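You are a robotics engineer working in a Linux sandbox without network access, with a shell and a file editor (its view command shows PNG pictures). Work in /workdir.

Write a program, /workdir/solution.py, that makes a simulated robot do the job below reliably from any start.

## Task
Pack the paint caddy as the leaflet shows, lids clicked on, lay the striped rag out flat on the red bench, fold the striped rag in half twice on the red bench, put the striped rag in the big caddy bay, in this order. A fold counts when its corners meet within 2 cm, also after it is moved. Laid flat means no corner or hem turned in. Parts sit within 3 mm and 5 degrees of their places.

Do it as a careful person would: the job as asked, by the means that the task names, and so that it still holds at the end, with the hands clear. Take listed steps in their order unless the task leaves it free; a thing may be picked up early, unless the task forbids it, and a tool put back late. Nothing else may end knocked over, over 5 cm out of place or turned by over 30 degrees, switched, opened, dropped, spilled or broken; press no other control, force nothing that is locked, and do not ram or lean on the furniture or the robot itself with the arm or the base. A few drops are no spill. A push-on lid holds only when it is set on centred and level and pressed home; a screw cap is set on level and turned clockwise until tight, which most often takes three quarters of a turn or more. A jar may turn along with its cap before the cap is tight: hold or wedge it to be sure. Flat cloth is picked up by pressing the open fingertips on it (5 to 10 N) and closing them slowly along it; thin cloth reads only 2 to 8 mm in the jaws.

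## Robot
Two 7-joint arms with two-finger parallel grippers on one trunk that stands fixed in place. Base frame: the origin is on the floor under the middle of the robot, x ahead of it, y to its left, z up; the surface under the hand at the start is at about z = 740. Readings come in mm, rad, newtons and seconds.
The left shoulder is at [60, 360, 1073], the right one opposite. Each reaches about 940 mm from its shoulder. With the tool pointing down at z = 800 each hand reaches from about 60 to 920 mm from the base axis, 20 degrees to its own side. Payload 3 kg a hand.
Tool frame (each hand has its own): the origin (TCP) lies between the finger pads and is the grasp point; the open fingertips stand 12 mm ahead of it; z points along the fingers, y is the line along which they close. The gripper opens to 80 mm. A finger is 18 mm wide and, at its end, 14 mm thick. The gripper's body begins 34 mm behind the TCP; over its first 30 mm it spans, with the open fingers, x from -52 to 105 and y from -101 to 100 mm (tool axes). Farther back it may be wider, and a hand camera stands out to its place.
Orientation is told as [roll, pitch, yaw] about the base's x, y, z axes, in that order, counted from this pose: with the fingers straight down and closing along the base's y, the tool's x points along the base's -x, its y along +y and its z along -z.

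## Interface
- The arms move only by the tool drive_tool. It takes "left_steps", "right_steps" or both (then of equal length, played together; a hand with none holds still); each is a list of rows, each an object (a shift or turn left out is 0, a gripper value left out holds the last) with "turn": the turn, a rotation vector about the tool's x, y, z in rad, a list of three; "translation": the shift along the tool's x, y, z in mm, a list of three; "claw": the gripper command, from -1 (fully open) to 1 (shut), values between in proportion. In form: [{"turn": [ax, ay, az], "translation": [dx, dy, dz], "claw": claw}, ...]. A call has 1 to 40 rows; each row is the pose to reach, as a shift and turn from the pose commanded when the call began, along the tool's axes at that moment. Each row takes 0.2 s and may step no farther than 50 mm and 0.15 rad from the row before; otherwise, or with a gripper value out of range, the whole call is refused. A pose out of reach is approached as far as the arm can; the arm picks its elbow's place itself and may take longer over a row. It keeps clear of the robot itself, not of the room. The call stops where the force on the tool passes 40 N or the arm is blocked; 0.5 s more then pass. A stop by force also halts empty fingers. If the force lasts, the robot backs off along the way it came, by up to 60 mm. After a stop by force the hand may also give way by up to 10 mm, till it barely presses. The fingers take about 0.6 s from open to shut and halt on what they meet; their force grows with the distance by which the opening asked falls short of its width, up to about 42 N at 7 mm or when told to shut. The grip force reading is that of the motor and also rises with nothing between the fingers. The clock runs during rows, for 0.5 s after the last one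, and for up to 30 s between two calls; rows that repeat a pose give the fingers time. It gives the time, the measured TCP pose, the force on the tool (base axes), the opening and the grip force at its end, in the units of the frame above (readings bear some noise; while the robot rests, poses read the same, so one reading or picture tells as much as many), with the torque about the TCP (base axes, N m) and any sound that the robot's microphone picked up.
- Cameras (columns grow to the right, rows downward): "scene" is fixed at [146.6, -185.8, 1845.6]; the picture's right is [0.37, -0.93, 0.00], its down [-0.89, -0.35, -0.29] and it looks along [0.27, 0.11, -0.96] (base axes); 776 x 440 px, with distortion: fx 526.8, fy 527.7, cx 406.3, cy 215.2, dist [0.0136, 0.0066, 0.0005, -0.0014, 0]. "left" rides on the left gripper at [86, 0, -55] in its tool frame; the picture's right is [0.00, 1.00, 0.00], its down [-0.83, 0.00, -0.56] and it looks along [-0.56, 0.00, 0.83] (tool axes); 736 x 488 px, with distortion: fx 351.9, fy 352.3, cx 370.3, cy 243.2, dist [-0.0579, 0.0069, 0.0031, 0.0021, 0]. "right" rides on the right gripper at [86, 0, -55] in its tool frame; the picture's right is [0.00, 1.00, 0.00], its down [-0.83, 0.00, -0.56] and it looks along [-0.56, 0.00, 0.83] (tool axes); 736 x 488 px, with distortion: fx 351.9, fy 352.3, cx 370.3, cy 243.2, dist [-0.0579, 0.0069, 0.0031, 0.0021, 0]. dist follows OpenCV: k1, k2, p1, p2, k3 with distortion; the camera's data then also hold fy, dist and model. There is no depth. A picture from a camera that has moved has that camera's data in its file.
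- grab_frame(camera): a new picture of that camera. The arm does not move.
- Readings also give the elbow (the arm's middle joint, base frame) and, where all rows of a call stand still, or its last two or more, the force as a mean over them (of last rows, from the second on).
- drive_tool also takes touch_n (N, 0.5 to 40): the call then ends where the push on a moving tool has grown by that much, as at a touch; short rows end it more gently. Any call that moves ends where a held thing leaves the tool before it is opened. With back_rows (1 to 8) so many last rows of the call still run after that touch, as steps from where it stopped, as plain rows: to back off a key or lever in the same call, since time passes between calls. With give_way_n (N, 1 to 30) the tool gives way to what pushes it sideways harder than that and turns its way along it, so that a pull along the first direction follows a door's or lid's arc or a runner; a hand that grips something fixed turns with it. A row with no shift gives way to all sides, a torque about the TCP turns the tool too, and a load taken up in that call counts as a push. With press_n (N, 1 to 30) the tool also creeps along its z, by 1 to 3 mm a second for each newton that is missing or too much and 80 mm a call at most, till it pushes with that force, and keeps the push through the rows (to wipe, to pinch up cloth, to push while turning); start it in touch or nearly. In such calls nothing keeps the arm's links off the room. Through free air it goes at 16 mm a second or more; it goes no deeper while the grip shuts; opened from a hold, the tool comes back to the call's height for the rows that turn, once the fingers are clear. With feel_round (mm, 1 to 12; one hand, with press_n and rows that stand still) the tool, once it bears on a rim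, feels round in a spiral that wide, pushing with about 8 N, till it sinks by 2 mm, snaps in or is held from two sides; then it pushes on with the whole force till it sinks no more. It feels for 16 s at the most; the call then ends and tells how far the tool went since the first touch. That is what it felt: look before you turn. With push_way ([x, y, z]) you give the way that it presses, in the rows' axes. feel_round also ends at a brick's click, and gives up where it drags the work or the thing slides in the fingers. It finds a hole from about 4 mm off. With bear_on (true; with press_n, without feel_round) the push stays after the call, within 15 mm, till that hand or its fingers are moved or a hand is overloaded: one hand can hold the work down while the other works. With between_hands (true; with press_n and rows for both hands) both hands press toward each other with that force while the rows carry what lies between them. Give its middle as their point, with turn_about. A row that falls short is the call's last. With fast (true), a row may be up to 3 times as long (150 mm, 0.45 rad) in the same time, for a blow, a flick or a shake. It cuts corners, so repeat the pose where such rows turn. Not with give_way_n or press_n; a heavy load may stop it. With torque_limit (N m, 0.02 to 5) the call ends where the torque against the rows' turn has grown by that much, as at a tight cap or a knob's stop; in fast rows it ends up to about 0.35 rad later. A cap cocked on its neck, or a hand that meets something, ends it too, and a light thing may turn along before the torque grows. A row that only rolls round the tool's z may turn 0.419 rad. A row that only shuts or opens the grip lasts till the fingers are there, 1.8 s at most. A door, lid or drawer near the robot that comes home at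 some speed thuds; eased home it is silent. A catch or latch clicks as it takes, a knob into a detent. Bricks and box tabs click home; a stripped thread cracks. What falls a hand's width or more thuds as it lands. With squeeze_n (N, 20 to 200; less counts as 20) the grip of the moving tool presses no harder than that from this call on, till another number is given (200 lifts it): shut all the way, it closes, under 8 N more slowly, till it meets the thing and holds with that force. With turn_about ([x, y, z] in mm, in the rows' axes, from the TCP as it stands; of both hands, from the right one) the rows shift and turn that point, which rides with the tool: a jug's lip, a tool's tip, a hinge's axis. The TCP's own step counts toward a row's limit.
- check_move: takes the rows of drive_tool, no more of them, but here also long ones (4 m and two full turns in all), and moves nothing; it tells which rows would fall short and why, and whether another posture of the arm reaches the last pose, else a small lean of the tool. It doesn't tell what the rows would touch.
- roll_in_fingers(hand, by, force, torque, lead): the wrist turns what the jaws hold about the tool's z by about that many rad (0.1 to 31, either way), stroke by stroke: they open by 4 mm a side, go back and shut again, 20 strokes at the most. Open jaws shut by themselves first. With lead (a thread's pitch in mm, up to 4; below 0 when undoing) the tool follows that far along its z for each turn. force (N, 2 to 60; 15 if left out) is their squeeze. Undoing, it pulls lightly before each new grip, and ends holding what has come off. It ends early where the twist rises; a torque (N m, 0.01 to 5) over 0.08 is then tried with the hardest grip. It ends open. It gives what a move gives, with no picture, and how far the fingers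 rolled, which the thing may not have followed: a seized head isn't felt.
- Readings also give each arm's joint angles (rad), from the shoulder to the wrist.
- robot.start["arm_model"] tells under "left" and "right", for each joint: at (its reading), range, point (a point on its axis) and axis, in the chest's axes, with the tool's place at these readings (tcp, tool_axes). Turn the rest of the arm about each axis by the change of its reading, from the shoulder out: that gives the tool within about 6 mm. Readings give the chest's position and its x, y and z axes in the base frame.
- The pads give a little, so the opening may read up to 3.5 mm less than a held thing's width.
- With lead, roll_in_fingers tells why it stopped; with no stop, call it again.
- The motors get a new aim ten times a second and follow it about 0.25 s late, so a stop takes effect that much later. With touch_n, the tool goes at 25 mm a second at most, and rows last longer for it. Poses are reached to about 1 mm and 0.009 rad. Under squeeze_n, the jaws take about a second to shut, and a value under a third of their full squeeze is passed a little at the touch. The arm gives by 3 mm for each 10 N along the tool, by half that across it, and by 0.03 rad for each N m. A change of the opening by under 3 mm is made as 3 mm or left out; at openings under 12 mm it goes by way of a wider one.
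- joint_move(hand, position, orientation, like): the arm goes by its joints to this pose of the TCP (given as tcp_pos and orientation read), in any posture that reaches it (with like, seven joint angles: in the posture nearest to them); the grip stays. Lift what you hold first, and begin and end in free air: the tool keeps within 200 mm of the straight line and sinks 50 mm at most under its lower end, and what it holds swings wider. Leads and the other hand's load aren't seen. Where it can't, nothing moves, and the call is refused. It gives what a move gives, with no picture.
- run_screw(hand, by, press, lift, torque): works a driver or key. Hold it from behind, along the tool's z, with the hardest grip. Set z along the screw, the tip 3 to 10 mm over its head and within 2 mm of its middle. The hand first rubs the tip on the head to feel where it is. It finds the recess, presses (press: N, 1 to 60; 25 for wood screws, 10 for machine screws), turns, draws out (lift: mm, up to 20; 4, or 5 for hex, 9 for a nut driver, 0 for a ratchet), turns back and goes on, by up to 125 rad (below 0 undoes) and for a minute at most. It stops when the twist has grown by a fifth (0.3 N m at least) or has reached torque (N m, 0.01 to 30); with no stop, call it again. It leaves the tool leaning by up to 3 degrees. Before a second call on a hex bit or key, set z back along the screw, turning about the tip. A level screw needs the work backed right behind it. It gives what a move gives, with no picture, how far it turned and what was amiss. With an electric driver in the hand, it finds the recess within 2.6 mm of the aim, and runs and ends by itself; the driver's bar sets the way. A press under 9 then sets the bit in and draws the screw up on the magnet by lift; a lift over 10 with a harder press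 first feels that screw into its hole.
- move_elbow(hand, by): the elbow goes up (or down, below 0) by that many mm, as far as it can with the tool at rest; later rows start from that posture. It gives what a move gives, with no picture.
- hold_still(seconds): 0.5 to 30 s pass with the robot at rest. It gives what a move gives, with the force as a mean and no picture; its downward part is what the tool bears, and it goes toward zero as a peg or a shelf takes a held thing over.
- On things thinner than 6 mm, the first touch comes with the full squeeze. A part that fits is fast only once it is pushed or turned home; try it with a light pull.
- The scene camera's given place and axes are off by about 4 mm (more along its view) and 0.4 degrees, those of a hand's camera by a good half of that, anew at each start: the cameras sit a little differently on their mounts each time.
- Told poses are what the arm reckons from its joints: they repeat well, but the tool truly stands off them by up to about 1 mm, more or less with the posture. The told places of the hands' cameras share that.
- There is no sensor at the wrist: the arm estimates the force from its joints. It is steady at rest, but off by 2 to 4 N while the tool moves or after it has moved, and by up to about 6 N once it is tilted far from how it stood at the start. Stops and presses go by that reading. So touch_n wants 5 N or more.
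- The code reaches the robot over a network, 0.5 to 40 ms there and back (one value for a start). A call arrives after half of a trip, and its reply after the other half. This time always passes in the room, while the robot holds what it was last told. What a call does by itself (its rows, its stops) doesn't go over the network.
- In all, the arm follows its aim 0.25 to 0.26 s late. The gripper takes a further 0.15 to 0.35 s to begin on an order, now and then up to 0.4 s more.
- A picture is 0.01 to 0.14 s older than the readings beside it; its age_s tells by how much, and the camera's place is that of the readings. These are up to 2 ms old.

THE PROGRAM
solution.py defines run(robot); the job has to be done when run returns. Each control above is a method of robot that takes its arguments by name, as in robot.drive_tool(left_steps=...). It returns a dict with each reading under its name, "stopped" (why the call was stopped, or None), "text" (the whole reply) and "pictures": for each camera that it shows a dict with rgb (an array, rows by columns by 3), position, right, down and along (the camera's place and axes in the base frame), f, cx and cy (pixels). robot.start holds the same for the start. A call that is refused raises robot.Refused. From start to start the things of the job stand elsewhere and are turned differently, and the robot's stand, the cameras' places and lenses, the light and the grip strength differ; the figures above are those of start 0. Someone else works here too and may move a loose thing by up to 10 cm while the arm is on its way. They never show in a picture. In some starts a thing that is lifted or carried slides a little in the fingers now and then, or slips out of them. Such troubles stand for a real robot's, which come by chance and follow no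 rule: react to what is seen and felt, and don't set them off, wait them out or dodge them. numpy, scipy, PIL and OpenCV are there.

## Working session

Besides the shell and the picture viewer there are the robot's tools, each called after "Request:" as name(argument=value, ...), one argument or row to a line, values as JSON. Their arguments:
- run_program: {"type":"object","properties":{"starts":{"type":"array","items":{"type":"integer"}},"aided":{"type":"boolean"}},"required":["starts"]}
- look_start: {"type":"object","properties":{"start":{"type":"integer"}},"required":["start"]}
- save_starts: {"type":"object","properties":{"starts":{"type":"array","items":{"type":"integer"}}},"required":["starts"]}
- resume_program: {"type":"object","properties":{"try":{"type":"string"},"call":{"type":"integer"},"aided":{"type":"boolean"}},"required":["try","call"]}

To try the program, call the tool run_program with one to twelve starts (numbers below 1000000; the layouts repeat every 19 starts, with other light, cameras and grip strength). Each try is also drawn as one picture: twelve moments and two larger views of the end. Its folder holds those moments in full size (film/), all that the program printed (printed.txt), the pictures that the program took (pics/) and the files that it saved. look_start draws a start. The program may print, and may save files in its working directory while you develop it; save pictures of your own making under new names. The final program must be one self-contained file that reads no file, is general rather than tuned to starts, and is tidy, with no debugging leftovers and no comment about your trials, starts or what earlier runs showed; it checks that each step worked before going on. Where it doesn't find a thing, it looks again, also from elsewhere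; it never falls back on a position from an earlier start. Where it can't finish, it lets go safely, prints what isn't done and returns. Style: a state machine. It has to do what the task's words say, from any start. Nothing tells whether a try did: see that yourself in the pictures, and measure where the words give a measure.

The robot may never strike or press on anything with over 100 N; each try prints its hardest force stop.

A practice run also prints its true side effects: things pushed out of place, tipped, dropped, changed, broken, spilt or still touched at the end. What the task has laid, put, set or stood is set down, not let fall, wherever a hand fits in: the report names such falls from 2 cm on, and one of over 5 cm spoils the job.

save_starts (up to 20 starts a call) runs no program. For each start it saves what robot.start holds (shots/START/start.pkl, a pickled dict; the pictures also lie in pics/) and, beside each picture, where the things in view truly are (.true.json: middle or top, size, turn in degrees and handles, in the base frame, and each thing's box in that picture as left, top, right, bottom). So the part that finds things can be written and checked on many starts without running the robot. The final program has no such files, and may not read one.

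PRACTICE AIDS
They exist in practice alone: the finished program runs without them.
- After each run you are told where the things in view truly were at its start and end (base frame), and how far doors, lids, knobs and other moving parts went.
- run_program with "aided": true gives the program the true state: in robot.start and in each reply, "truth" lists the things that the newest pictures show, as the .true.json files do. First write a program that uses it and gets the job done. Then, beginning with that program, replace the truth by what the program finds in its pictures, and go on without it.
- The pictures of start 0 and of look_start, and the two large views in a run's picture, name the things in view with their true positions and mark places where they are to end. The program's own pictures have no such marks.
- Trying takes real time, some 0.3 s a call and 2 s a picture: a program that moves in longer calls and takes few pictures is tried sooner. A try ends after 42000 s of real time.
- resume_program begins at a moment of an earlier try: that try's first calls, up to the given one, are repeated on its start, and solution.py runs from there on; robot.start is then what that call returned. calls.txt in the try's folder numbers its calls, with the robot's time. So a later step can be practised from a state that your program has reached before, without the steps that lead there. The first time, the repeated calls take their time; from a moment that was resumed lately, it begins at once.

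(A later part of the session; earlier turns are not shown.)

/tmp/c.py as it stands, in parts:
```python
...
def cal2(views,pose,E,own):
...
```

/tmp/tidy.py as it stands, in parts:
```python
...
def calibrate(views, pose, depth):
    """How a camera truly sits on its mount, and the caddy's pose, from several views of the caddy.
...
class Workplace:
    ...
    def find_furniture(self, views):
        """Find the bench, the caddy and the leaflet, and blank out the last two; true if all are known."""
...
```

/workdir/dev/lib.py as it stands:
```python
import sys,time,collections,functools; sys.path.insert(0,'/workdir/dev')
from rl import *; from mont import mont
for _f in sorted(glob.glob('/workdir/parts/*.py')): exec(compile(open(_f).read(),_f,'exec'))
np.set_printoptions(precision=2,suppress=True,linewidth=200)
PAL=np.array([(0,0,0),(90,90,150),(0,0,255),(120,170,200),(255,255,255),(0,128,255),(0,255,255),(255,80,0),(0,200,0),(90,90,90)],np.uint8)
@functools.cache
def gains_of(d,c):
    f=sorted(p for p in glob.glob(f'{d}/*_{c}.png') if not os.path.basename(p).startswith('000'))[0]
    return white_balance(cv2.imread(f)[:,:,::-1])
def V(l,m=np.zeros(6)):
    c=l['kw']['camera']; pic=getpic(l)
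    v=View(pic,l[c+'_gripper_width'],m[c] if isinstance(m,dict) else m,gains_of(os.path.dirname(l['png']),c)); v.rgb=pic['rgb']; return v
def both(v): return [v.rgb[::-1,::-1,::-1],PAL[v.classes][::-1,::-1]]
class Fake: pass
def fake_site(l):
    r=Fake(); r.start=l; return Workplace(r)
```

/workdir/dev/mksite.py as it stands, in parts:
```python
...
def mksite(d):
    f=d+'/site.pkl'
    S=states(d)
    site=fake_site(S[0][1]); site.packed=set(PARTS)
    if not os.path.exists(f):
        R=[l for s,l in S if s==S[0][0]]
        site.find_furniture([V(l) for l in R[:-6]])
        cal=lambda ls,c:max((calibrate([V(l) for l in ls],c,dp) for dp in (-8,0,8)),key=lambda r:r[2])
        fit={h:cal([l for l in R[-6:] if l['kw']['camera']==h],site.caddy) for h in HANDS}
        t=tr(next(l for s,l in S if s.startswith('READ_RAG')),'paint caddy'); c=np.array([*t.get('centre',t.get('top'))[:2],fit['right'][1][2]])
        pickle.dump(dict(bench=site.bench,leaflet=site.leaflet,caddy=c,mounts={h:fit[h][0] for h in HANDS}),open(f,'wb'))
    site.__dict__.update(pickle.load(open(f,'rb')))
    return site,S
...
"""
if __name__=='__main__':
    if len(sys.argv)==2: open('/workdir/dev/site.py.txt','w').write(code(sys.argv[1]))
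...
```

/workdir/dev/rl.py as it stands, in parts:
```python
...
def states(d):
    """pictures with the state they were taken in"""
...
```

```bash
cd /workdir; cat parts/45_cloth.py; sed -n 1,300p parts/50_rag.py
```

```text
# ---------------------------------------------------------------- seeing the rag

RAG_LONG, RAG_SHORT, STRIPE_PITCH = 429.0, 292.0, 47.2
QUADRANTS = np.array([(-1, -1), (1, -1), (1, 1), (-1, 1)])


def tint(colours, channel):
    """How far red outweighs another channel."""
    return (colours[..., 0] - colours[..., channel]) / (colours[..., 0] + colours[..., channel] + 1e-3)


def handy(yaw):
    """Of a frame's yaw and its opposite, the one at which the hands can work on its y axis without crossing."""
    return wrap(yaw + math.pi / 4, math.pi) - math.pi / 4


class Outline:
    """The rag's shape from above: of the cells that look like cloth, the patch with the most stripes."""

    def __init__(self, grid, cloth, blue, shown):
        blobs, count = ndimage.label(ndimage.binary_opening(cloth & shown, np.ones((2, 2))))
        striped = ndimage.sum_labels(blue & (blobs > 0), blobs, np.arange(count + 1)) * grid.cell ** 2
        if striped.max() < 150:
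            raise Setback("the rag is not to be seen")
        self.grid = grid
        self.mask = ndimage.binary_fill_holes(blobs == striped.argmax())
        self.blue = blue & self.mask
        contours = cv2.findContours(self.mask.astype(np.uint8), cv2.RETR_EXTERNAL, cv2.CHAIN_APPROX_NONE)[0]
        cells = tuple(max(contours, key=len)[:, 0, ::-1].T)
        self.points = grid.xy[cells]
        self.cut = ndimage.binary_dilation(~shown, iterations=3)[cells]
        self.middle = grid.xy[self.mask].mean(axis=0)
        self.area = self.mask.sum() * grid.cell ** 2
        slope_x, slope_y = np.gradient(cv2.GaussianBlur(self.blue.astype(np.float32), (0, 0), 1.5))
        self.grain = (slope_x + 1j * slope_y) ** 2

    def corners(self, yaw=None):
        """Where its four straightened sides meet, in the order of QUADRANTS for a frame at about this yaw.

        Without a yaw, the frame's x runs along the longer sides.
        """
        middle, size, degrees = cv2.minAreaRect(self.points.astype(np.float32))
        turn = math.radians(degrees) + (math.pi / 2 if size[0] < size[1] else 0.0)
        turn = handy(turn) if yaw is None else yaw + wrap(turn - yaw, math.pi / 2)
        lines = []
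        for angle in turn + np.arange(-2, 2) * math.pi / 2:
            out, along = within(np.array([*middle, angle]), self.points).T
            side = (out > out.max() - 30) & (abs(along) < 0.85 * along.max())
            slope, offset = least_squares(lambda line: line[0] * along[side] + line[1] - out[side] if side.any() else 0,
                                          (0.0, out.max() - 3), loss="soft_l1").x
            normal = heading(angle) - np.clip(slope, -0.3, 0.3) * heading(angle + math.pi / 2)
            lines.append([*normal, normal @ middle + offset + self.grid.cell / 2])
        meeting = np.stack([lines, np.roll(lines, -1, axis=0)], axis=1)
        return np.linalg.solve(meeting[..., :2], meeting[..., 2:])[..., 0]

    def gaps(self, spots):
        """How far the outline stays from each of these spots."""
        return np.linalg.norm(self.points - spots[:, None], axis=2).min(axis=1)

    def bluntness(self, corners):
        """How wide the outline is just behind the tip of each corner; one that is turned in leaves it wide."""
        widths = []
        for corner, outward in zip(corners, pointing(corners)):
            depth, across = within(at(corner, bearing(-outward)), self.points).T
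            widths.append(np.ptp(across[depth < depth.min() + 7]))
        return np.array(widths)

    def near(self, spot, reach):
        return np.linalg.norm(self.grid.xy - spot, axis=2) < reach

    def inward(self, tip):
        return unit(self.grid.xy[self.mask & self.near(tip, 45)].mean(axis=0) - tip)

    def tips(self):
        """Where the outline comes to a point, those most like a corner first."""
        disc = cv2.getStructuringElement(cv2.MORPH_ELLIPSE, (int(22 / self.grid.cell) * 2 + 1,) * 2).astype(np.float32)
        filled = self.grid.read(cv2.filter2D(self.mask.astype(np.float32), -1, disc / disc.sum()), self.points)
        pointed = (filled == ndimage.minimum_filter1d(filled, 31, mode="wrap")) & (filled < 0.47)
        pointed &= ~ndimage.maximum_filter1d(self.cut, 9, mode="wrap")
        merit = np.linalg.norm(self.points - self.middle, axis=1) / 1500 - filled
        return self.points[pointed][np.argsort(-merit[pointed])]

    def stripes(self, spot, reach):
        """The direction of the stripes near a spot; they run along the rag's long sides."""
        return heading(np.angle(self.grain[self.near(spot, reach)].sum()) / 2 + math.pi / 2)

    def hems(self):
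        """The long edges that lie open from tip to tip, the cleanest first.

        Each is given as its right tip, its left tip, and the way it faces along the x of the frame between them.
        A long edge runs with the stripes beside it; with no hem turned in, it also keeps their spacing.
        """
        found, slopes = [], np.arange(-0.2, 0.201, 0.005)
        cells, grain, blue = self.grid.xy[self.mask], self.grain[self.mask], self.blue[self.mask]
        for right, left in itertools.combinations(sorted(self.tips(), key=lambda tip: tip @ (0.35, 1)), 2):
            frame, length = between(right, left), norm(left - right)
            way = -math.copysign(1, within(frame, self.middle)[0])
            out, along = (within(frame, cells) * (way, 1)).T
            close, beside = (-65 < out) & (out < 0), blue & (-105 < out) & (out < -12)
            if not -95 < length - RAG_LONG < 25 or (close & blue).sum() * self.grid.cell ** 2 < 500 or not beside.any():
                continue
            parallel = (grain[close].sum() * np.exp(-2j * frame[2])).real / abs(grain[close]).sum()
            waves = np.exp(2j * math.pi * (out[beside] + 3 - slopes[:, None] * along[beside]) / STRIPE_PITCH).mean(axis=1)
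            best = abs(waves).argmax()
            astray = max(abs(np.angle(waves[best])) * STRIPE_PITCH / math.pi, abs(slopes[best]) * length)
            cost = astray + abs(length - RAG_LONG) / 2 - 40 * abs(waves[best]) - 200 * parallel
            if parallel > 0.75 and self.area > 0.4 * RAG_LONG * RAG_SHORT:
                found.append((cost, right, left, way))
        return [hem[1:] for hem in sorted(found, key=lambda hem: hem[0])]

    def top_corner(self, frame):
        """By its stripes, how far the top layer ends short of a frame's y axis and of its x axis; and their slope.

        The frame lies at the loose corner of the twice folded rag; one long hem of the rag is blue, the other white.
        """
        x, y = within(frame, self.grid.xy[self.blue]).T
        near, slopes = abs(y + 60) < 40, np.arange(-0.25, 0.251, 0.01)
        inner = near & (35 < x) & (x < 120)
        waves = np.exp(2j * math.pi * (x[inner] - slopes[:, None] * y[inner]) / STRIPE_PITCH).sum(axis=1)
        best = abs(waves).argmax()
        first = 3.5 if (near & (x < 25)).sum() * self.grid.cell ** 2 > 150 else -3.5
        short = (np.angle(waves[best]) * STRIPE_PITCH / math.tau - first + 8) % STRIPE_PITCH - 8
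        stripe = np.sort(np.append(y[(abs(x - slopes[best] * y - short - first - STRIPE_PITCH) < 2) & (y > -70)], -70))
        return short, -stripe[np.append(np.diff(stripe) > 4, True).argmax()], slopes[best]

    def pattern(self, frame, reach):
        """A pattern, in this frame, by which to find again the part of the outline near the frame's y axis."""
        local = within(frame, self.grid.xy)
        depth = ndimage.distance_transform_edt(self.mask) + ndimage.distance_transform_edt(~self.mask)
        band = (depth * self.grid.cell < 9) & (abs(local[..., 0]) < reach)
        return [(local[band & self.mask][::7], NOT_BARE, 1.0), (local[band & ~self.mask][::7], votes(BARE), 1.0)]


def side_lengths(corners):
    """Lengths of the two sides along x, and of the two along y."""
    return np.linalg.norm(np.roll(corners, -1, axis=0) - corners, axis=1).reshape(2, 2).T


def pointing(corners):
    """The way that each corner points."""
    return [unit(unit(corner - before) + unit(corner - after))
            for before, corner, after in zip(np.roll(corners, 1, axis=0), corners, np.roll(corners, -1, axis=0))]


def between(right, left):
    """The frame midway between two spots whose y axis runs from the first to the second."""
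    return np.array([*(right + left)[:2] / 2, wrap(bearing(left - right) - math.pi / 2)])


def subframe(frame, x, y, yaw=0.0):
    return np.array([*placed(frame, (x, y)), frame[2] + yaw])


def rag_on_bench(site, views):
    grid = Grid(site.bench, 640, 2.0)
    cells = grid.level(BENCH_Z + 3)
    seen = np.array([view.classes_at(cells) for view in views])
    redness = np.array([tint(view.colours_at(cells), 1) for view in views])
    shown = (seen != HIDDEN) & site.on_bench(cells, 8)
    if not np.isin(seen[shown], BARE).any():
        raise Setback("the bench is not to be seen")
    bare = shown & (redness > 0.58 * np.median(redness[shown & np.isin(seen, BARE)]))
    return Outline(grid, ~bare.any(axis=0), (seen == BLUE).any(axis=0), shown.any(axis=0))


def rag_in_bay(site, view):
    grid = Grid(placed(site.caddy, BAY_MIDDLE), 260, 1.5)
    cells = grid.level(CADDY_FLOOR + 5)
    seen, warmth = view.classes_at(cells), tint(view.colours_at(cells), 2)
    rim = placed(site.caddy, [[at(BAY_MIDDLE + xy, CADDY_TOP) for xy in border(*(BAY_HALF + 3), 20)]])
    shown = (seen != HIDDEN) & (within(site.caddy, grid.xy)[..., 1] > BAY_MIDDLE[1] - BAY_HALF[1] - 10)
    return Outline(grid, warmth < 0.72 * np.median(tint(view.colours_at(rim), 2)), seen == BLUE, shown)


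# ---------------------------------------------------------------- handling the rag
# Work with both hands is planned in a frame that has the left hand on its +y side. A lane is such a frame on
# free bench; a path lists (distance still to go along its x, height of the hands, roll of the hands).

PINCH_Z, CLEAR_Z = BENCH_Z + 19, BENCH_Z + 290
PINCH_FORCE, HEM_OPENING = 8.0, 40.0
TRAIL_PATH = [(550, 1255, 0), (490, 1230, 0), (90, 830, 0), (0, 800, 0)]
SPAN_PATH = [(300, 1020, 0), (280, 990, 0), (80, 800, 0), (0, 765, 0)]
# The cloth keeps a sharp bend, so the hands let a hem go while they still hold it up, rolled in line with it.
HEM_Z, HEM_ROLL = BENCH_Z + 56, 0.6
HEM_EXIT = (-20, HEM_Z + 8, HEM_ROLL)
# Into the bay: (y of the crease in the caddy's frame, height, roll of the hand).
STOW_PATH = [(280, 762, 0.0), (230, 790, -0.25), (175, 815, -0.45), (105, 815, -0.45), (47, 790, -0.25), (-1, 774, -0.3)]
SPREAD_PATH = [(330, BENCH_Z + 305, 0), (285, BENCH_Z + 275, 0), (90, HEM_Z + 20, 0.3), (10, HEM_Z, HEM_ROLL)]
# By the number of folds made: the least and the most that the outline's sides may measure along x and y,
# and how far it may stay from the corners of its straightened sides.
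NEAT_SIZES = np.array([[(420, 283), (446, 306)], [(288, 210), (308, 222.5)], [(138, 205), (166, 232)]])
NEAT_GAPS = (11.0, 9.0, 17.0)
NEAT_MISFIT, MOST_MISFIT = 17.8, 20.0
# Seconds after which the rag is not begun anew.
PATIENCE = 9000.0
# For either fold: the fingers' distance from the sides, the hands' tilts to try, the aim's offset,
# and by how much the crease is lifted on the way, which leaves it round.
FOLD_INSETS, FOLD_TILTS = (32.0, 25.0), ((0.02, 0.04), (0.045, 0.06, 0.08))
FOLD_OFFSETS, FOLD_LIFTS = ((6.0, -3.0), (7.5, 2.0)), ((5.0, 5.0), (18.0, 0.0))
FOLD_OPENING, FOLD_HOLD = 46.0, 36.0
# Pinches that take the curl out of the top corner: their slant to the hem's normal, where the outer finger stands
# from the corner (across the hem and along it), and how far the fingers close.
UNCURLS = [(0.0, (11, -15), 20), (-0.78, (11, -11), 16), (0.0, (14, -18), 14), (-1.57, (14, -12), 16)]
CURLED = 14.5
# Grips to try on the last crease: the inner finger's distance from it, the opening, the tilt and the least width
# held; each with its share of the way from the crease's middle to its closed end.
EDGE_GRIP, DEEP_GRIP = (18.0, 32.0, 0.11, 3.0), (42.0, 52.0, 0.06, 0.7)
CREASE_GRIPS = [(EDGE_GRIP, share) for share in (0.0, 0.82, 0.88, 0.79)] + [(DEEP_GRIP, 0.0)] * 2


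def first_of(choices):
    return next(filter(None, choices), {})


def pair(gap, lean=0.0):
    """Both hands back to back on a frame's y axis, closing along its x."""
    return {hand: (np.array([0, SIDE[hand] * gap / 2, 0]), attitude(-SIDE[hand] * math.pi / 2, -lean)) for hand in HANDS}


def alone(hand, roll=0.0):
    """One hand at a frame's origin, closing along its y."""
    return {hand: (np.zeros(3), attitude(0.0, 0.0, roll))}


def shifted(poses, frame, shift):
    """Poses of hands, given in a frame and shifted in it, in the base frame."""
    return {hand: (placed(frame, place + shift), turned(UP * frame[2]) @ axes) for hand, (place, axes) in poses.items()}


def leeway(place):
    """How far a hand may lean to gain reach; the higher it is, the farther."""
    return np.interp(place[2] - BENCH_Z, (28, 38, 55, 190, 310, 400), (0.0, 0.2, 0.3, 0.45, 0.55, 0.95))


def eased(hand, place, axes):
    """Above the bench, a hand leans away from its shoulder, or toward it, if it needs to for its reach."""
    hinge = unit(np.cross(place - SHOULDER[hand], UP))
    for _ in range(round(leeway(place) / 0.025)):
        span = stretch(hand, place, axes)
        lean = np.sign(span - np.clip(span, WRIST_NEAR + 10, WRIST_FAR - 10))
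        axes = turned(0.025 * (-1 if wrist_bend(hand, place, axes) < LEAST_BEND - 0.03 else lean) * hinge) @ axes
    return place, axes


def tilted(poses, inward, angle):
    """Poses at an edge of the cloth, rolled so that the outer finger, which has none under it, nears the bench."""
    return {hand: (place, turned(angle * np.cross(at(inward, 0), UP)) @ axes) for hand, (place, axes) in poses.items()}


def widened(grips, gain):
    return {hand: (place + (0, SIDE[hand] * gain / 2, 0), axes) for hand, (place, axes) in grips.items()}


def along(grips, lane, way, path):
    """The stations of hands that follow a path on a lane, this way along its x."""
    return [shifted({hand: (place, turned([0, way * roll, 0]) @ axes) for hand, (place, axes) in grips.items()},
                    lane, (-way * togo, 0, z)) for togo, z, roll in path]


def fold_path(half, lifts, roll=0.0):
    """Over a crease and down at a slant, so that the flap hangs straight; only the last bit draws it taut."""
    slant = [(togo, BENCH_Z + togo - 10 + lift, share * roll)
             for togo, lift, share in zip((half, 0.62 * half, 56), (*lifts, 0), (0, 0, 0.6))]
    return [(1.5 * half, BENCH_Z + 0.8 * half, 0), *slant, (21, BENCH_Z + 38, roll)]


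def last_roll(grips, lane):
    """How far the wrists can roll as the hands end a fold on this lane."""
    for roll in (0.5, 0.4, 0.3, 0.2):
        poses = along(grips, lane, -1, [(-9, BENCH_Z + 46, roll)])[0]
        if all(wrist_bend(hand, *pose) > LEAST_BEND for hand, pose in poses.items()):
            break
    return roll


class Folder:
    """The states that lay the rag out flat, fold it twice and put it in the big bay."""

    def __init__(self, site):
        self.site, self.arms = site, site.arms
        self.spot = self.outline = self.corners = self.yaw = None
        self.tips, self.smoothed, self.facing, self.shunned = [], False, -1, 0
        self.hangs = self.short_hangs = self.misses = self.spreads = self.slides = self.uncurls = 0
        self.folds = self.done = 0

    # -- looking

    def blanked(self, hand, view):
        """A hand's picture without the caddy, the leaflet and the other arm."""
        self.site.hide_caddy(view)
        self.site.hide_leaflet(view)
        place, axes = self.arms.pose(OTHER[hand])
        hull = place + HAND_HULL @ axes.T
        view.hide(hull)
        view.hide(np.vstack([hull[-4:], hull[-4:] - hull[-4:].mean(axis=0) + self.arms.reading[OTHER[hand] + "_elbow"]]))
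        return view

    def see(self, hand, spot, distance):
        """The rag's outline near a spot; where part of it is out of sight, the hand looks again from elsewhere."""
        views = []
        for yaw in (0.0, 0.6, -0.6):
            target = at(spot + 0.2 * distance * heading(yaw), BENCH_Z)
            views.append(self.blanked(hand, self.site.look_at(hand, target, distance, attitude(yaw, 0.5))))
            self.outline = rag_on_bench(self.site, views)
            spot = self.spot = self.outline.middle
            if self.site.busy or not self.outline.cut.any():
                break
        return self.outline

    # -- planning and moving

    def can_pinch(self, poses):
        points = self.site.obstacles()
        return all(in_reach(hand, place, axes, 4) and clearance(place, axes, 46, points) > 2
                   for hand, (place, axes) in poses.items())

    def pinch_pose(self, hand, spot, yaw, leans=(0.0, 0.15, -0.15, 0.3, -0.3, -0.45)):
        """A hand and its pose for a pinch at a spot, with the first of these leans that will do; else nothing.

        Leans that leave the wrist straight come last, as the arm then presses unsteadily.
        """
        place = at(spot, PINCH_Z + (CADDY_FLOOR - BENCH_Z) * (self.site.ground(spot) == CADDY_FLOOR))
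        choices = sorted(({hand: (place, attitude(yaw, -lean))} for lean in leans),
                         key=lambda poses: wrist_bend(hand, *poses[hand]) < 0.13)
        return first_of(filter(self.can_pinch, choices))

    def fold_poses(self, frame, length):
        """Poses for both hands near the ends of an edge that lies on a frame's y axis and faces its x, or None."""
        poses = {}
        for hand in HANDS:
            spot = placed(frame, (FOLD_OPENING / 2 - FOLD_HOLD, SIDE[hand] * (length / 2 - FOLD_INSETS[self.folds])))
            leans = (0.27, 0.35, 0.15, 0.05) if hand == "right" else (0.2, 0.3) if self.folds else (0.2, 0.1, 0.0)
            poses.update(self.pinch_pose(hand, spot, frame[2] - SIDE[hand] * math.pi / 2, leans))
        return poses if len(poses) == 2 else None

    def lane(self, footprint, stations, later, yaws, spots=None):
        """The cost of the best frame, if any, where a footprint lies free and the hands reach; and that frame.

        Room for the stations of later work, the first of the yaws and a place in line with the bay are preferred.
        """
        site = self.site
        spots = Grid(site.bench, 640, 10.0).xy.reshape(-1, 2) if spots is None else spots
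        spots = np.pad(spots[site.room(spots) > 0], ((0, 0), (0, 1)))
        best, least = None, np.inf
        for yaw in yaws:
            turn = np.array([0, 0, yaw])
            covered = spots[:, None, :2] + placed(turn, footprint)
            margins = [site.room(covered).min(axis=1) - 2]
            musts = margins[:]
            for hand, (place, axes) in [pose for poses in stations + later for pose in shifted(poses, turn, 0).items()]:
                span = stretch(hand, spots + place, axes)
                room = site.above_furniture(spots[:, None] + place + HAND_HULL @ axes.T).min(axis=1)
                reach = np.minimum(WRIST_FAR - 4 - span, span - WRIST_NEAR - 15) + 145 * leeway(place)
                bend = 30 + 150 * (wrist_bend(hand, spots + place, axes) - LEAST_BEND)
                musts.append(np.minimum(reach, room - 2))
                margins.append(np.minimum(musts[-1], bend))
            cost = np.exp(-np.maximum(margins + 2 * margins[:1], -200) / 20).sum(axis=0) + 0.6 * abs(yaw - yaws[0])
            cost += abs(within(site.caddy, covered.mean(axis=1))[:, 0]) / 500 + 3 * np.less(margins, 0).sum(axis=0)
            cost[np.min(musts[:1 + sum(map(len, stations))], axis=0) < 0] = np.inf
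            if cost.min(initial=np.inf) < least:
                best, least = np.array([*spots[cost.argmin(), :2], yaw]), cost.min()
        return least, best

    def follow(self, stations, **options):
        return self.arms.travel({hand: [eased(hand, *poses[hand]) for poses in stations]
                                 for hand in stations[0]}, **options)

    def closing_in(self, frame, gap, lean):
        """Stations high over a frame that take the hands from side by side to close together on its y axis."""
        return [shifted(pair(gap + share * (320 - gap), lean), subframe(frame, 0, 0, -share * frame[2]), (0, 0, CLEAR_Z))
                for share in (1.0, 0.75, 0.5, 0.25, 0.0)]

    def approach(self, poses, opening):
        routes = {hand: self.site.way(hand, place + 90 * UP, axes) for hand, (place, axes) in poses.items()}
        self.arms.travel(routes, opening=opening)

    def close_in(self, frame, gap, lean, opening):
        stations = self.closing_in(frame, gap, lean)
        self.arms.travel({hand: self.site.way(hand, *pose) for hand, pose in stations[0].items()}, opening=opening)
        self.follow(stations[1:])

    def press_on(self, poses, opening, force):
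        self.follow([shifted(poses, np.zeros(3), 22 * UP)], opening=opening)
        self.follow([poses], touch_n=10)
        self.arms.jaws(list(poses), [opening] * 3, press_n=force)

    def pinch(self, poses, opening, anchor=(0, 0), check=True):
        """Press the open fingertips on the cloth and close them; a finger on the anchor's side stays where it is."""
        arms = self.arms
        self.press_on(poses, opening, PINCH_FORCE)
        gaps = [opening] * 3 + [*np.linspace(opening, 13, int(opening / 6)), 0, 0, 0, 0]
        lagging = [opening, *gaps[:-4], 6, 6, 6]
        self.site.busy += list(poses)
        arms.play({hand: [(arms.aim[hand][0] + at(anchor, 0) * (opening - lag) / 2, axes, gap)
                          for gap, lag in zip(gaps if any(anchor) else gaps[:-2], lagging)]
                   for hand, (_, axes) in poses.items()}, press_n=PINCH_FORCE)
        if check:
            self.check_hold()

    def holds(self, hand):
        return 0.7 < self.arms.width(hand) < 25

    def check_hold(self):
        for hand in self.site.busy:
            if not self.holds(hand):
                raise Setback(f"the rag is not in the {hand} hand")

    def grips(self, frame):
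        """The poses of the hands that hold the rag, in a frame and without their height."""
        return {hand: (at(within(frame, place), 0), turned(-UP * frame[2]) @ axes)
                for hand, (place, axes) in self.arms.aim.items() if hand in self.site.busy}

    def drape(self, frame, ways, path, size, yaws, rise, later=lambda way: [], span=None):
        """Lift the rag off a frame, turn with it to a free lane, and lay it down along that; gives the lane.

        The lane also suits the stations of later work. With a span, the hands draw the held edge taut first.
        """
        arms, hands = self.arms, self.site.busy
        grips = self.grips(frame)
        slack = span - norm(grips["left"][0] - grips["right"][0]) if span else 0.0
        plans = []
        for rank, way in enumerate(ways):
            footprint = border(size[0] / 2, size[1] / 2, 9) + (way * (20 - size[0] / 2), 0)
            stations = along(widened(grips, slack), np.zeros(3), way, path + ([HEM_EXIT] if span else []))
            cost, lane = self.lane(footprint, stations, later(way), yaws)
            plans.append((cost + 12 * rank, way, lane, footprint))
        _, way, lane, footprint = min(plans, key=lambda plan: plan[0])
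        if lane is None:
            raise Setback("there is no room for the rag on the bench")
        self.spot = placed(lane, footprint.mean(axis=0))
        start = along(grips, lane, way, path)[0]
        before, after = (angles(hands[0], *poses[hands[0]])[0][0] for poses in (arms.aim, start))
        change = subframe(lane, -way * path[0][0], 0) - frame
        change[2] = after - before + wrap(change[2] - after + before)
        self.follow([shifted(grips, frame + share * change, (0, 0, rise + share * (path[0][1] - rise)))
                     for share in np.arange(6) / 6] + [start], speed=180)
        self.check_hold()
        if span:
            grips = widened(grips, self.pull_taut(slack))
        self.follow(along(grips, lane, way, path[1:]), speed=140)
        self.check_hold()
        return lane

    def pull_taut(self, slack):
        """Draw the hands apart till the edge between them is straight; tells by how much."""
        arms = self.arms
        before = arms.aim["left"][0] - arms.aim["right"][0]

        def spread(by, **options):
            return self.follow([{hand: (place + SIDE[hand] * unit(before) * by / 2, axes)
                                 for hand, (place, axes) in arms.aim.items()}], **options)

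        spread(-8)
        stopped = spread(max(slack, 0) + 42, speed=10, touch_n=5)
        if not stopped and abs((arms.force("left") - arms.force("right")) @ unit(before)) < 6:
            raise Setback("the rag's edge does not come taut")
        spread(-6)
        return max(norm(arms.aim["left"][0] - arms.aim["right"][0]) - norm(before), 0.0)

    def let_go(self, opening=40, exits=((0, 0, 90),), keep=()):
        arms, hands = self.arms, [hand for hand in self.site.busy if hand not in keep]
        self.site.busy = list(keep)
        arms.jaws(hands, [opening])
        self.follow([{hand: (arms.aim[hand][0] + step, arms.aim[hand][1]) for hand in hands} for step in exits], speed=90)

    def set_aside(self):
        """Put the rag down on free bench from the one hand that holds it."""
        place = self.arms.aim[self.site.busy[0]][0]
        height = max(place[2], BENCH_Z + 240)
        path = [(60, height, 0), (0, BENCH_Z + 45, 0)]
        self.drape(at(place, 0), [-1], path, (260, 400), (0.0, -0.5, 0.5), height)
        self.let_go(JAW)
```

```bash
cd /workdir; sed -n 301,774p parts/50_rag.py
```

```text
    # -- seeing how far the work has come

    def spent(self):
        """The share of the time allowed that has passed."""
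        return self.arms.reading["time"] / PATIENCE

    def allowance(self):
        """By how much more the corners may miss each other as time runs out."""
        return 28 * max(self.spent() - 0.7, 0)

    def read_rag(self):
        """See how the rag lies, and go on from there."""
        site = self.site
        site.clutter, self.arms.tolerance = np.zeros((0, 3)), 15.0
        if self.spot is None:
            if self.hangs and self.part_in_bay() is not None:
                return State.CHECK_BAY
            views = [self.blanked(hand, view) for hand, view in zip(HANDS, site.overview(self.hangs + 1))]
            self.spot = rag_on_bench(site, views).middle
        self.see("left", self.spot, (470, 340, 290)[self.folds])
        site.retreat()
        neat = self.is_neat()
        if self.folds == 0 and self.has_size() and not self.smoothed:
            return State.SMOOTH_RAG
        if self.folds == 2 and self.outline.area < 0.35 * RAG_LONG * RAG_SHORT and not self.uncurls:
            return State.UNCURL_RAG
        if neat:
            self.done = self.folds + 1
            return (State.FOLD_ONCE, State.FOLD_TWICE, State.STOW_RAG)[self.folds]
        return self.begin_anew()

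    def begin_anew(self):
        """Spread the rag by a long edge if one lies open; else hang it, if it is folded near a loose corner."""
        if self.spent() > 1:
            return State.GIVE_UP
        self.tips = sorted(self.outline.tips(), key=lambda tip: norm(tip - self.corners[3]))[:1] if self.folds else []
        self.short_hangs, self.done, self.folds = 2 * (self.folds == 2), 0, 0
        return State.SPREAD_RAG if self.spreads < 4 and self.take_edge() else State.HANG_RAG

    def is_neat(self, loft=1):
        """Whether the outline is the oblong that the folds made so far should give."""
        outline = self.outline
        corners = self.corners = outline.corners(self.yaw if self.folds else None)
        return (self.has_size() and outline.gaps(corners).max() < NEAT_GAPS[self.folds]
                and outline.area > 0.97 * side_lengths(corners).mean(axis=1).prod()
                and (self.folds > 0 or outline.bluntness(corners).max() < 24)
                and (self.folds < 2 or self.misfit(loft) < NEAT_MISFIT + self.allowance()))

    def has_size(self):
        sides, (least, most) = side_lengths(self.corners), NEAT_SIZES[self.folds]
        return (least < sides.min(axis=1)).all() and (sides.max(axis=1) < most).all()

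    def misfit(self, loft):
        """About how far apart the corners of the twice folded rag lie; its crease has loft till it is pressed.

        The stripes tell where the top layer ends; a layer that ends short makes the other half of its sheet stand out.
        """
        corners = self.corners
        (_, length), (crease, width) = side_lengths(corners) - loft * np.array([(4, 4), (6, 1)])
        short, aside, slope = self.outline.top_corner(self.loose_corner())
        along = max(short - 1 - 2 * loft, 8 * (1 - short), 1.5 * abs(length - 146))
        across = max(aside, 1.5 * abs(width - 215), 2 * abs(crease - 217.5), 1.3 * self.outline.gaps(corners)[3])
        return math.hypot(along, across) + max(250 * (-slope - 0.02), 100 * (slope - 0.05), 0)

    def loose_corner(self):
        """The frame at the loose corner of the twice folded rag; its y axis runs along the hems and off the rag."""
        return at(self.corners[3], between(self.corners[0], self.corners[3])[2])

    def corner_height(self, hand):
        """How high the loose corner stands: in a low view along the hems, it hides what lies beyond it."""
        frame, ground = self.loose_corner(), self.site.ground(self.outline.middle)
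        aside = min(self.outline.top_corner(frame)[1], 15)
        view = self.site.look_at(hand, at(placed(frame, (10, -90)), ground), 165, attitude(frame[2] + math.pi / 2, -0.25))
        upright = placed(frame, [[(x, -aside, ground + z) for x in range(-10, 40)] for z in np.arange(0, 40, 0.5)])
        warmth = tint(view.colours_at(upright), 2)
        blobs, _ = ndimage.label(ndimage.binary_opening(warmth < 0.65 * np.median(warmth[-12:]), np.ones((2, 2))))
        return 0.5 * np.isin(blobs, blobs[0][blobs[0] > 0]).any(axis=1).sum()

    def parting(self, height, loft):
        """The misfit of the corners with the top one standing this high."""
        return max(self.misfit(loft), math.hypot(height - 1, 0.7 * self.misfit(loft)))

    def part_in_bay(self):
        """Look into the big bay; gives the middle of what lies in it of the rag, if anything does."""
        site = self.site
        view = site.find_caddy_from_above()
        try:
            self.outline = rag_in_bay(site, view)
        except Setback:
            return None
        cells = self.outline.grid.xy
        inside = self.outline.mask & (abs(within(site.caddy, cells) - BAY_MIDDLE) < BAY_HALF).all(axis=-1)
        depth = ndimage.distance_transform_edt(inside) * self.outline.grid.cell
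        return cells[depth > 0.9 * depth.max()].mean(axis=0) if depth.max() > 20 else None

    # -- laying it flat

    def take_edge(self):
        """Pinch both ends of a long edge that lies open; false if there is none in reach."""
        for right, left, way in sorted(self.outline.hems(), key=lambda hem: self.spreads and hem[2] == self.shunned)[:2]:
            yaw, poses = between(right, left)[2], {}
            for hand, tip in (("left", left), ("right", right)):
                spot, square = tip + 20 * self.outline.inward(tip), yaw - SIDE[hand] * math.pi / 2
                poses.update(first_of(self.pinch_pose(hand, spot, square + spin) for spin in (0.0, -0.3, 0.3, -0.6)))
            if len(poses) == 2:
                self.spreads, self.facing, inward = self.spreads + 1, way, -way * heading(yaw)
                self.approach(poses, 44)
                self.pinch(tilted(poses, inward, 0.02), 44, 0.4 * inward)
                return True
        return False

    def tip_grip(self, tips, depth):
        """A hand and its pose for pinching the rag this far from one of its tips, and the way that tip points."""
        for hand in HANDS:
            for tip in tips:
                outward = bearing(-self.outline.inward(tip))
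                place = at(tip - depth * heading(outward), PINCH_Z)
                choices = itertools.product((0.2, LEAST_BEND), (0.0, -0.15, 0.15, -0.3, 0.3), (-1, -3, 1, 3, -2, 2))
                for bend, lean, spin in choices:
                    poses = {hand: (place, attitude(outward + spin * math.pi / 4, lean))}
                    if wrist_bend(hand, *poses[hand]) > bend and self.can_pinch(poses):
                        return hand, poses, outward
        raise Setback("the rag is out of reach")

    def hang_rag(self):
        """Lift the rag and trail it onto the bench: what hangs lowest, and lies last, is a corner.

        A tip is taken with a narrow pinch, and with a wide one after a miss. Where layers cling together,
        so that the rag hangs short, a narrow pinch well inside takes the top one alone.
        """
        site, arms = self.site, self.arms
        self.hangs, self.spreads = self.hangs + 1, 0
        depth, opening = (85, 40) if self.short_hangs % 3 == 2 else (55, 60) if self.misses % 2 else (19, 40)
        hand, poses, outward = self.tip_grip([*self.tips, *np.roll(self.outline.tips(), -(self.hangs // 3), axis=0)], depth)
        place, axes = poses[hand]
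        site.go(hand, place + 100 * UP, axes, opening=opening)
        self.misses += 1
        self.pinch(poses, opening)
        self.misses = 0
        if hand == "right":
            self.set_aside()
            return State.READ_RAG
        facing = np.clip(wrap(bearing(axes[:, 1]) - outward + 0.8) - 0.8, -2.6, 0.9)
        frame = at(place, bearing(axes[:, 1]) - facing)
        tail = {h: (np.array([-450, 0, PINCH_Z]), attitude(-math.pi / 2 * (h == "left"))) for h in HANDS}
        lane = self.drape(frame, [1], TRAIL_PATH, (500, 200), np.radians([90, 75, 105, 60, 120]), BENCH_Z + 170,
                          lambda way: [tail])
        outline = self.see("right", placed(lane, (-370, 0)), 380)
        self.tips = outline.points[[within(lane, outline.points)[:, 0].argmin()]]
        if norm(self.tips[0] - lane[:2]) > 375:
            self.short_hangs = 0
            return State.SPAN_RAG
        self.short_hangs += 1
        return self.lay_back()

    def lay_back(self):
        """Lower the trailed rag and let it go, to hang it by its other end."""
        self.arms.move("left", at(self.arms.aim["left"][0], BENCH_Z + 40))
        self.let_go(JAW)
        return State.HANG_RAG if self.spent() < 1 else State.GIVE_UP

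    def span_rag(self):
        """Hold the rag by two opposite corners and lay it down: the other two then point away from the hands."""
        arms, outline, tip = self.arms, self.outline, self.tips[0]
        axis = unit(arms.aim["left"][0][:2] - tip)
        stripes = outline.stripes(tip + 50 * axis, 70)
        way = math.copysign(1, wrap(bearing(stripes) - bearing(axis), math.pi))
        inward = outline.inward(tip)
        poses = self.pinch_pose("right", tip + 20 * inward, bearing(inward) + way * 0.7)
        if not poses:
            return self.lay_back()
        self.approach(poses, 40)
        self.pinch(poses, 40)
        frame = between(arms.aim["right"][0], arms.aim["left"][0])
        ends = [shifted(pair(410), np.array([-way * 110, -side * 75, side * way * 0.58]), UP * PINCH_Z) for side in (1, -1)]
        self.drape(frame, [way], SPAN_PATH, (250, 540), np.radians([0, 12, -12, 24, -24, -36]), BENCH_Z + 200,
                   lambda _: ends)
        self.let_go(60)
        return State.READ_RAG

    def spread_rag(self):
        """Held by the two corners of a long edge, the rag hangs open and can be laid out.

        It is turned over, so that the pinched hem, and a corner that has curled under, come to lie on top.
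        Where the bench leaves no room for that, the opposite edge is taken the next time.
        """
        def folding(way):
            middle = np.array([way * (20 - RAG_SHORT / 2), 0, 0])
            return (along(pair(240, 0.1), middle - UP * math.pi / 2, -1, [(200, PINCH_Z, 0)])
                    + along(pair(175, 0.27), middle, -1, [(-155, HEM_Z, 0.4)]))

        frame = between(self.arms.aim["right"][0], self.arms.aim["left"][0])
        lane = self.drape(frame, [-self.facing, self.facing], SPREAD_PATH, (RAG_SHORT + 10, RAG_LONG + 90),
                          np.radians([0, 6, -6, 14, 22, 30]), BENCH_Z + 220, folding, RAG_LONG - 34)
        outward, poses = unit(lane[:2] - self.spot), {}
        if self.facing * outward @ heading(lane[2]) > 0:
            self.shunned = self.facing
        for hand in HANDS:
            spot = self.arms.aim[hand][0][:2] - 21 * outward - 12 * SIDE[hand] * heading(lane[2] + math.pi / 2)
            poses.update(self.pinch_pose(hand, spot, lane[2] - SIDE[hand] * math.pi / 2))
        self.smoothed, self.slides = False, 0
        self.let_hem_go(outward)
        if len(poses) == 2:
            self.iron_hem(shifted(poses, np.zeros(3), at(-34 * outward, 0)), at(outward, 0))
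        self.site.retreat()
        return State.READ_RAG

    def let_hem_go(self, way):
        """Open the fingers and draw them from under the hem in this direction, so that it sinks."""
        poses = {hand: self.arms.aim[hand] for hand in self.site.busy}
        self.site.busy = []
        self.arms.jaws(list(poses), [HEM_OPENING])
        self.follow([shifted(tilted(poses, -way, roll), np.zeros(3), at(onward * way, rise))
                     for onward, rise, roll in ((30, 8, 0.0), (36, 60, -0.3))], speed=70)

    def smooth_rag(self):
        """Stroke outward over each corner with the shut fingertips just above the cloth, and press it down."""
        arms, self.smoothed = self.arms, True
        for corner, outward in zip(self.corners, pointing(self.corners)):
            choices = (self.pinch_pose(hand, corner - 16 * outward, yaw) for hand in HANDS for yaw in (0.0, -0.8, 0.8))
            for hand, (place, axes) in first_of(choices).items():
                place = place + UP * (BENCH_Z + 7.5 - lowest_of_hand(place, axes, 0))
                start = place - at(75 * outward, 0)
                self.site.go(hand, start + 45 * UP, axes, opening=0)
                arms.travel({hand: [(start, axes), (place, axes)]}, speed=90)
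                arms.move(hand, place - 7 * UP, touch_n=6)
                arms.move(hand, place + 45 * UP)
        return State.READ_RAG

    # -- folding it and putting it away

    def find_again(self, frame, guess, reach):
        """Where the hands' cameras now show the end of the rag that lay on a frame's y axis."""
        views, pattern = [self.site.look(hand) for hand in HANDS], self.outline.pattern(frame, 60)
        for reach, step, cell in ((reach, 2.0, 3.0), (5, 0.4, 1.0)):
            guess, score = match_pattern(views, pattern, BENCH_Z + 3, guess, reach,
                                         guess[2] + np.radians(step * np.arange(-4, 5)), cell)
        if score < 0.35:
            raise Setback("the rag is not where it had been seen")
        return guess

    def halving_lane(self, target, grips):
        """How far the rag is best drawn along in the first fold, for the sake of both folds; gives its trailing end."""
        middle = np.array([RAG_LONG / 4, 0, math.pi / 2])
        stations = (along(grips, np.zeros(3), -1, [(5, BENCH_Z + 40, 0.5)])
                    + along(pair(165, 0.27), middle, -1, [(130, PINCH_Z, 0), (-150, HEM_Z, 0.4)]))
        _, lane = self.lane(placed(middle, border(RAG_SHORT / 2, RAG_LONG / 4, 9)), [], stations, target[2:],
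                            placed(target, patch(0, 380, 0, 0, 39, 1)))
        return target if lane is None else lane

    def left_behind(self, source):
        """Whether a layer still lies where the loose corners of the lifted edge were."""
        spots = placed(at(self.corners[2], source[2]), [[at(xy, BENCH_Z + 2) for xy in patch(-18, -8, -70, -15, 4, 10)]])
        return (tint(self.site.look("left").colours_at(spots), 1) < 0.55 * tint(BENCH_COLOUR, 1)).mean() > 0.3

    def take_layers(self, poses, source):
        """Pinch an edge and raise it a little; where a layer slips or bunches, try again with more tilt."""
        inward = -heading(source[2])
        for tilt in FOLD_TILTS[self.folds]:
            self.pinch(tilted(poses, inward, tilt), FOLD_OPENING, inward, check=False)
            grips, low = self.grips(subframe(source, 3 - FOLD_HOLD, 0)), dict(self.arms.aim)
            self.follow([shifted(low, np.zeros(3), at(20 * inward, 40))], speed=90)
            bunched = self.arms.width("left") > 8 and tilt < FOLD_TILTS[self.folds][-1]
            if all(map(self.holds, HANDS)) and not (self.folds and (bunched or self.left_behind(source))):
                return grips
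            self.follow([shifted(low, np.zeros(3), 5 * UP)], speed=90)
            self.site.busy = []
        raise Setback("the rag's edge is not in both hands")

    def fold_over(self):
        """Take an end of the rag by its corners and lay it on the opposite end."""
        corners, folds = self.corners, self.folds
        source, target = between(corners[1], corners[2]), between(corners[0], corners[3])
        poses = self.fold_poses(source, norm(corners[2] - corners[1]))
        if poses is None:
            return State.DRAW_RAG if self.slides < 2 else self.begin_anew()
        gap, half = norm(poses["left"][0] - poses["right"][0]), norm((source - target)[:2]) / 2
        self.close_in(source, gap, 0.25, FOLD_OPENING)
        grips, path = self.take_layers(poses, source), fold_path(half, FOLD_LIFTS[folds])
        lane = target if folds else self.halving_lane(target, grips)
        self.follow(along(grips, target, -1, path[:1]) + along(grips, lane, -1, path[:3]), speed=120)
        self.check_hold()
        lane = self.find_again(target, lane, 45)
        aside = folds * (norm(corners[3] - corners[0]) - norm(corners[2] - corners[1])) / 2
        goal = subframe(lane, FOLD_OFFSETS[folds][0], FOLD_OFFSETS[folds][1] + aside)
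        self.follow(along(grips, goal, -1, fold_path(half, FOLD_LIFTS[folds], last_roll(grips, goal))[3:]), speed=90)
        self.check_hold()
        self.let_hem_go(-heading(lane[2]))
        self.folds, self.yaw = folds + 1, lane[2] if folds else handy(lane[2] + math.pi / 2)
        room = self.site.beside_caddy(placed(lane, patch(half, half, -RAG_SHORT / 2, RAG_SHORT / 2, 1, 5))).min()
        onward = 0.0 if folds else max(102 - room, 0.0)
        poses = along(widened(grips, 2 * (FOLD_INSETS[folds] - 19)), lane, -1, [(84, PINCH_Z + 3 * self.folds, 0)])[0]
        self.iron_hem(poses, at(-heading(lane[2]), 0), onward)
        self.spot, self.slides, self.uncurls = placed(lane, (half / 2 - onward, 0)), 0, 0
        self.follow(self.closing_in(subframe(lane, 130, 0), gap, 0.25)[::-1])
        self.site.retreat()
        return State.READ_RAG

    def iron_hem(self, poses, outward, onward=0.0):
        """Smooth both corners of a hem that has just been laid down, and draw them on.

        The fingertips press on the cloth and spread: the inner one stays and holds it, the outer one strokes it.
        """
        arms = self.arms
        self.follow([shifted(poses, np.zeros(3), 55 * UP)], opening=12)
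        for hand, (place, axes) in poses.items():
            poses.update(tilted({hand: (place, axes)}, outward, 0.012 - axes[2, 1] * np.sign(axes[:, 1] @ outward)))
        self.press_on(poses, 12, 6)
        gaps = [12, 12, *np.linspace(12, JAW, 10), JAW, JAW]
        arms.play({hand: [(arms.aim[hand][0] + outward * (lag - 12) / 2, axes, gap) for gap, lag in zip(gaps, [12, *gaps])]
                   for hand, (_, axes) in poses.items()}, press_n=6)
        if onward:
            self.follow([shifted(arms.aim, np.zeros(3), onward * outward)], speed=60, press_n=5)
        self.follow([shifted(arms.aim, np.zeros(3), 75 * UP)], speed=120)

    def dab(self, hand, place):
        """Press the shut fingertips on the cloth below a place, and rise again."""
        arms = self.arms
        arms.move(hand, place + 45 * UP, opening=0)
        arms.move(hand, place, speed=60)
        arms.jaws([hand], [0] * 3, press_n=5)
        arms.move(hand, place + 60 * UP, speed=90)

    def uncurl_rag(self):
        """The top corner stays curled from the fold; a slight ridge, raised beside it and pressed flat, turns it down."""
        arms, frame = self.arms, self.loose_corner()
        stowed = self.site.ground(self.outline.middle) == CADDY_FLOOR
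        hand = "right" if stowed else "left"
        slant, foot, closed = UNCURLS[self.uncurls % len(UNCURLS)]
        self.uncurls += 1
        short, aside, _ = self.outline.top_corner(frame)
        foot, inward = placed(frame, np.clip((short, -aside), (0, -12), (14, 0)) + foot), heading(frame[2] + slant)
        yaw = wrap(bearing(inward) + math.pi / 2 + 0.5, math.pi) - 0.5
        poses = first_of(self.pinch_pose(hand, foot + 18 * inward, yaw + turn, (0.1, 0.0, 0.2, -0.1, 0.3))
                         for turn in (0.0, math.pi))
        if poses:
            place, axes = tilted(poses, inward, 0.01)[hand]
            self.site.go(hand, place + 70 * UP, axes, opening=36)
            self.press_on({hand: (place + 3 * UP, axes)}, 36, PINCH_FORCE)
            gaps = [36] * 3 + [*np.linspace(36, closed, 5), closed, closed, closed]
            arms.play({hand: [(arms.aim[hand][0] + at(inward, 0) * (36 - lag) / 2, axes, gap)
                              for gap, lag in zip(gaps, [36, *gaps])]}, press_n=PINCH_FORCE)
            arms.move(hand, arms.aim[hand][0] + 50 * UP, speed=60)
            self.dab(hand, place + 2 * UP + at(inward, 0) * (18 - closed) / 2)
        return State.CHECK_BAY if stowed else State.READ_RAG

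    def slide(self, hand, ground, start, goal):
        """Press the spread fingertips on the rag and slide it from one frame to another."""
        arms = self.arms
        place, axes = shifted(alone(hand), start, UP * (ground + 18))[hand]
        self.site.go(hand, place + 45 * UP, axes, opening=JAW)
        self.slides += 1
        arms.move(hand, place, touch_n=10)
        arms.jaws([hand], [JAW] * 3, press_n=7)
        low = arms.aim[hand][0][2]
        self.follow([shifted(alone(hand), start + share * (goal - start), UP * low) for share in (0.5, 1.0)],
                    speed=60, spin=0.5, press_n=7)
        arms.move(hand, arms.aim[hand][0] + 70 * UP, speed=90)

    def draw_rag(self):
        """Draw the rag by the end that stays down in the next fold, so that the hands can get at the other."""
        target = between(self.corners[0], self.corners[3])
        distance = np.clip(self.site.room(self.corners[[0, 3]]).min() - 2, 10, 35)
        self.slide("left", BENCH_Z, subframe(target, 40, 0), subframe(target, 40 - distance, 0))
        return State.READ_RAG

    def turn_rag(self):
        """Slide the folded rag round till its crease faces the big bay."""
        goal = subframe(self.site.caddy, 0, STOW_PATH[0][0] + 99, -math.pi / 2)
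        self.slide("left", BENCH_Z, subframe(between(*self.corners[1:3]), -RAG_SHORT / 4 - 3, 0), goal)
        self.spot, self.yaw = goal[:2], goal[2]
        return State.READ_RAG

    def take_crease(self, frame, length):
        """Pinch the crease on a frame's x axis and raise it; tells where, and how far it reaches beyond the fingers.

        In the middle, a flat crease may slip under the outer finger; near its closed end it is rounder.
        """
        arms, inward = self.arms, heading(frame[2] + math.pi / 2)
        for (hold, opening, tilt, least), share in CREASE_GRIPS:
            poses = shifted(alone("right"), frame, (-share * length / 2, hold - opening / 2, PINCH_Z + 3))
            self.approach(poses, opening)
            self.pinch(tilted(poses, inward, tilt), opening, inward, check=False)
            low = arms.aim["right"][0]
            with contextlib.suppress(Setback):
                arms.move("right", at(low, STOW_PATH[0][1] + 4), speed=60)
                if arms.width("right") > least:
                    return -share * length / 2, hold / 2
                arms.move("right", low + 3 * UP, speed=60)
            self.let_go(20, [30 * UP])
        raise Setback("the rag's crease is not in the hand")

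    def stow_rag(self):
        """Draw the folded rag by its crease over the caddy's side, so that its layers never hang free."""
        site, arms = self.site, self.arms
        frame = subframe(between(self.corners[1], self.corners[2]), 0, 0, math.pi / 2)
        if abs(wrap(frame[2] - site.caddy[2])) > 0.15 or abs(within(site.caddy, frame[:2])[0]) > 25:
            return State.TURN_RAG if self.slides < 4 else self.begin_anew()
        height = self.corner_height("left")
        if height > CURLED and self.uncurls < len(UNCURLS):
            return State.UNCURL_RAG
        if self.parting(height, loft=1) > MOST_MISFIT + self.allowance():
            return self.begin_anew()
        site.find_caddy_from_above()
        aside, beyond = self.take_crease(frame, norm(self.corners[2] - self.corners[1]))
        start = within(site.caddy, arms.aim["right"][0])[1] - beyond
        self.follow([shifted(alone("right", roll), site.caddy, (aside * np.interp(y, (47, 230), (0.75, 1)), y + beyond, z))
                     for y, z, roll in STOW_PATH if y < start - 20], speed=70)
        self.check_hold()
        onward, laid = at(heading(site.caddy[2] - math.pi / 2), 0), arms.aim["right"][0]
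        arms.move("right", laid + 4 * onward - 9 * UP, touch_n=8)
        self.slides = self.uncurls = 0
        self.let_go(20, [3 * onward + 15 * UP, 10 * onward + 50 * UP])
        self.dab("right", at(laid - beyond * onward, CADDY_FLOOR + 21))
        return State.CHECK_BAY

    def centre_rag(self):
        """Slide the folded rag off the bay's walls."""
        caddy, corners = self.site.caddy, self.corners
        start = between(corners[1:3].mean(axis=0), corners[[0, 3]].mean(axis=0))
        self.slide("right", CADDY_FLOOR, subframe(start, 0, 8), subframe(caddy, BAY_MIDDLE[0], BAY_MIDDLE[1] + 8))
        return State.CHECK_BAY

    def check_bay(self):
        """The rag has to lie within the bay, folded as it was; else it is taken out to be done again."""
        site = self.site
        middle, self.yaw = self.part_in_bay(), site.caddy[2] - math.pi / 2
        if middle is None:
            raise Setback("the rag is not in the big bay")
        if self.folds == 2:
            neat = self.is_neat(loft=0)
            room = (BAY_HALF - abs(within(site.caddy, self.outline.points) - BAY_MIDDLE)).min()
            if -85 < room < 4 and self.slides < 2:
                return State.CENTRE_RAG
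            parting = math.inf
            if neat and room > -6:
                height = self.corner_height("right")
                if height > CURLED and self.uncurls < len(UNCURLS):
                    return State.UNCURL_RAG
                parting = self.parting(height, loft=0)
                site.retreat()
            if parting < MOST_MISFIT:
                return State.DONE
            if parting < MOST_MISFIT + self.allowance() or self.spent() > 1:
                self.done = 2
                return State.GIVE_UP
        self.done = self.folds = 0
        spot = BAY_MIDDLE + np.clip(within(site.caddy, middle) - BAY_MIDDLE, (-90, 0), (90, 40))
        poses = shifted(alone("right"), site.caddy, at(spot, CADDY_FLOOR + 22))
        self.approach(poses, 60)
        self.pinch(poses, 60)
        self.arms.move("right", self.arms.aim["right"][0] + 300 * UP, speed=120)
        self.set_aside()
        return State.READ_RAG

    def recover(self):
        """After a setback: put the rag down if it is still held, rise clear and look for it anew."""
        site, arms = self.site, self.arms
        keep = [hand for hand in site.busy if self.holds(hand) and arms.place(hand)[2] > BENCH_Z + 70][:1]
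        free, site.busy = [hand for hand in site.busy if hand not in keep], keep
        if free:
            arms.jaws(free, [HEM_OPENING])
        site.retreat()
        for hand in keep:
            try:
                site.go(OTHER[hand], *PARKING[OTHER[hand]])
                self.set_aside()
            except Setback:
                arms.move(hand, at(arms.aim[hand][0], BENCH_Z + 45), touch_n=6)
                self.let_go()
            site.retreat()
        self.spot = None
        return State.READ_RAG
```

```bash
cd /workdir/dev; cat > t_cal2.py <<'E'
from mksite import *
from multiprocessing import Pool
def one(d):
    try:
        S=states(d); site=fake_site(S[0][1])
        sv=[l for st,l in S if st.startswith('SURVEY')]
        if not site.find_furniture([V(l) for l in sv[:4]]): return None
        ls=sv[4:7]
        if any(l['kw']['camera']!='right' for l in ls): return None
        t=tr(sv[0],'paint caddy') or tr(sv[1],'paint caddy')
        vs=[V(l) for l in ls]
        fits=[calibrate(vs,site.caddy,dp) for dp in range(-12,13,6)]
        return dict(d=d,t=t,c0=site.caddy,fits=fits)
    except Exception as e: return dict(d=d,err=repr(e))
if __name__=='__main__':
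    ds=sorted(glob.glob('/workdir/data/0*_start*'))
    with Pool(2) as p: R=p.map(one,ds)
    pickle.dump(R,open('/workdir/data/cal2.pkl','wb'))
    print([r for r in R if r and 'err' in r]); print(sum(r is None for r in R)); print(R[-1]['t'])
E
OMP_NUM_THREADS=1 OPENBLAS_NUM_THREADS=1 timeout 560 python3 t_cal2.py
```

```text
[]
0
{'name': 'paint caddy', 'centre': [565.0, -300.0, 758.0], 'size': [334.0, 284.0, 36.0], 'yaw': -90.0, 'tilt': 0, 'foot_top_z': [740.0, 776.0]}
```

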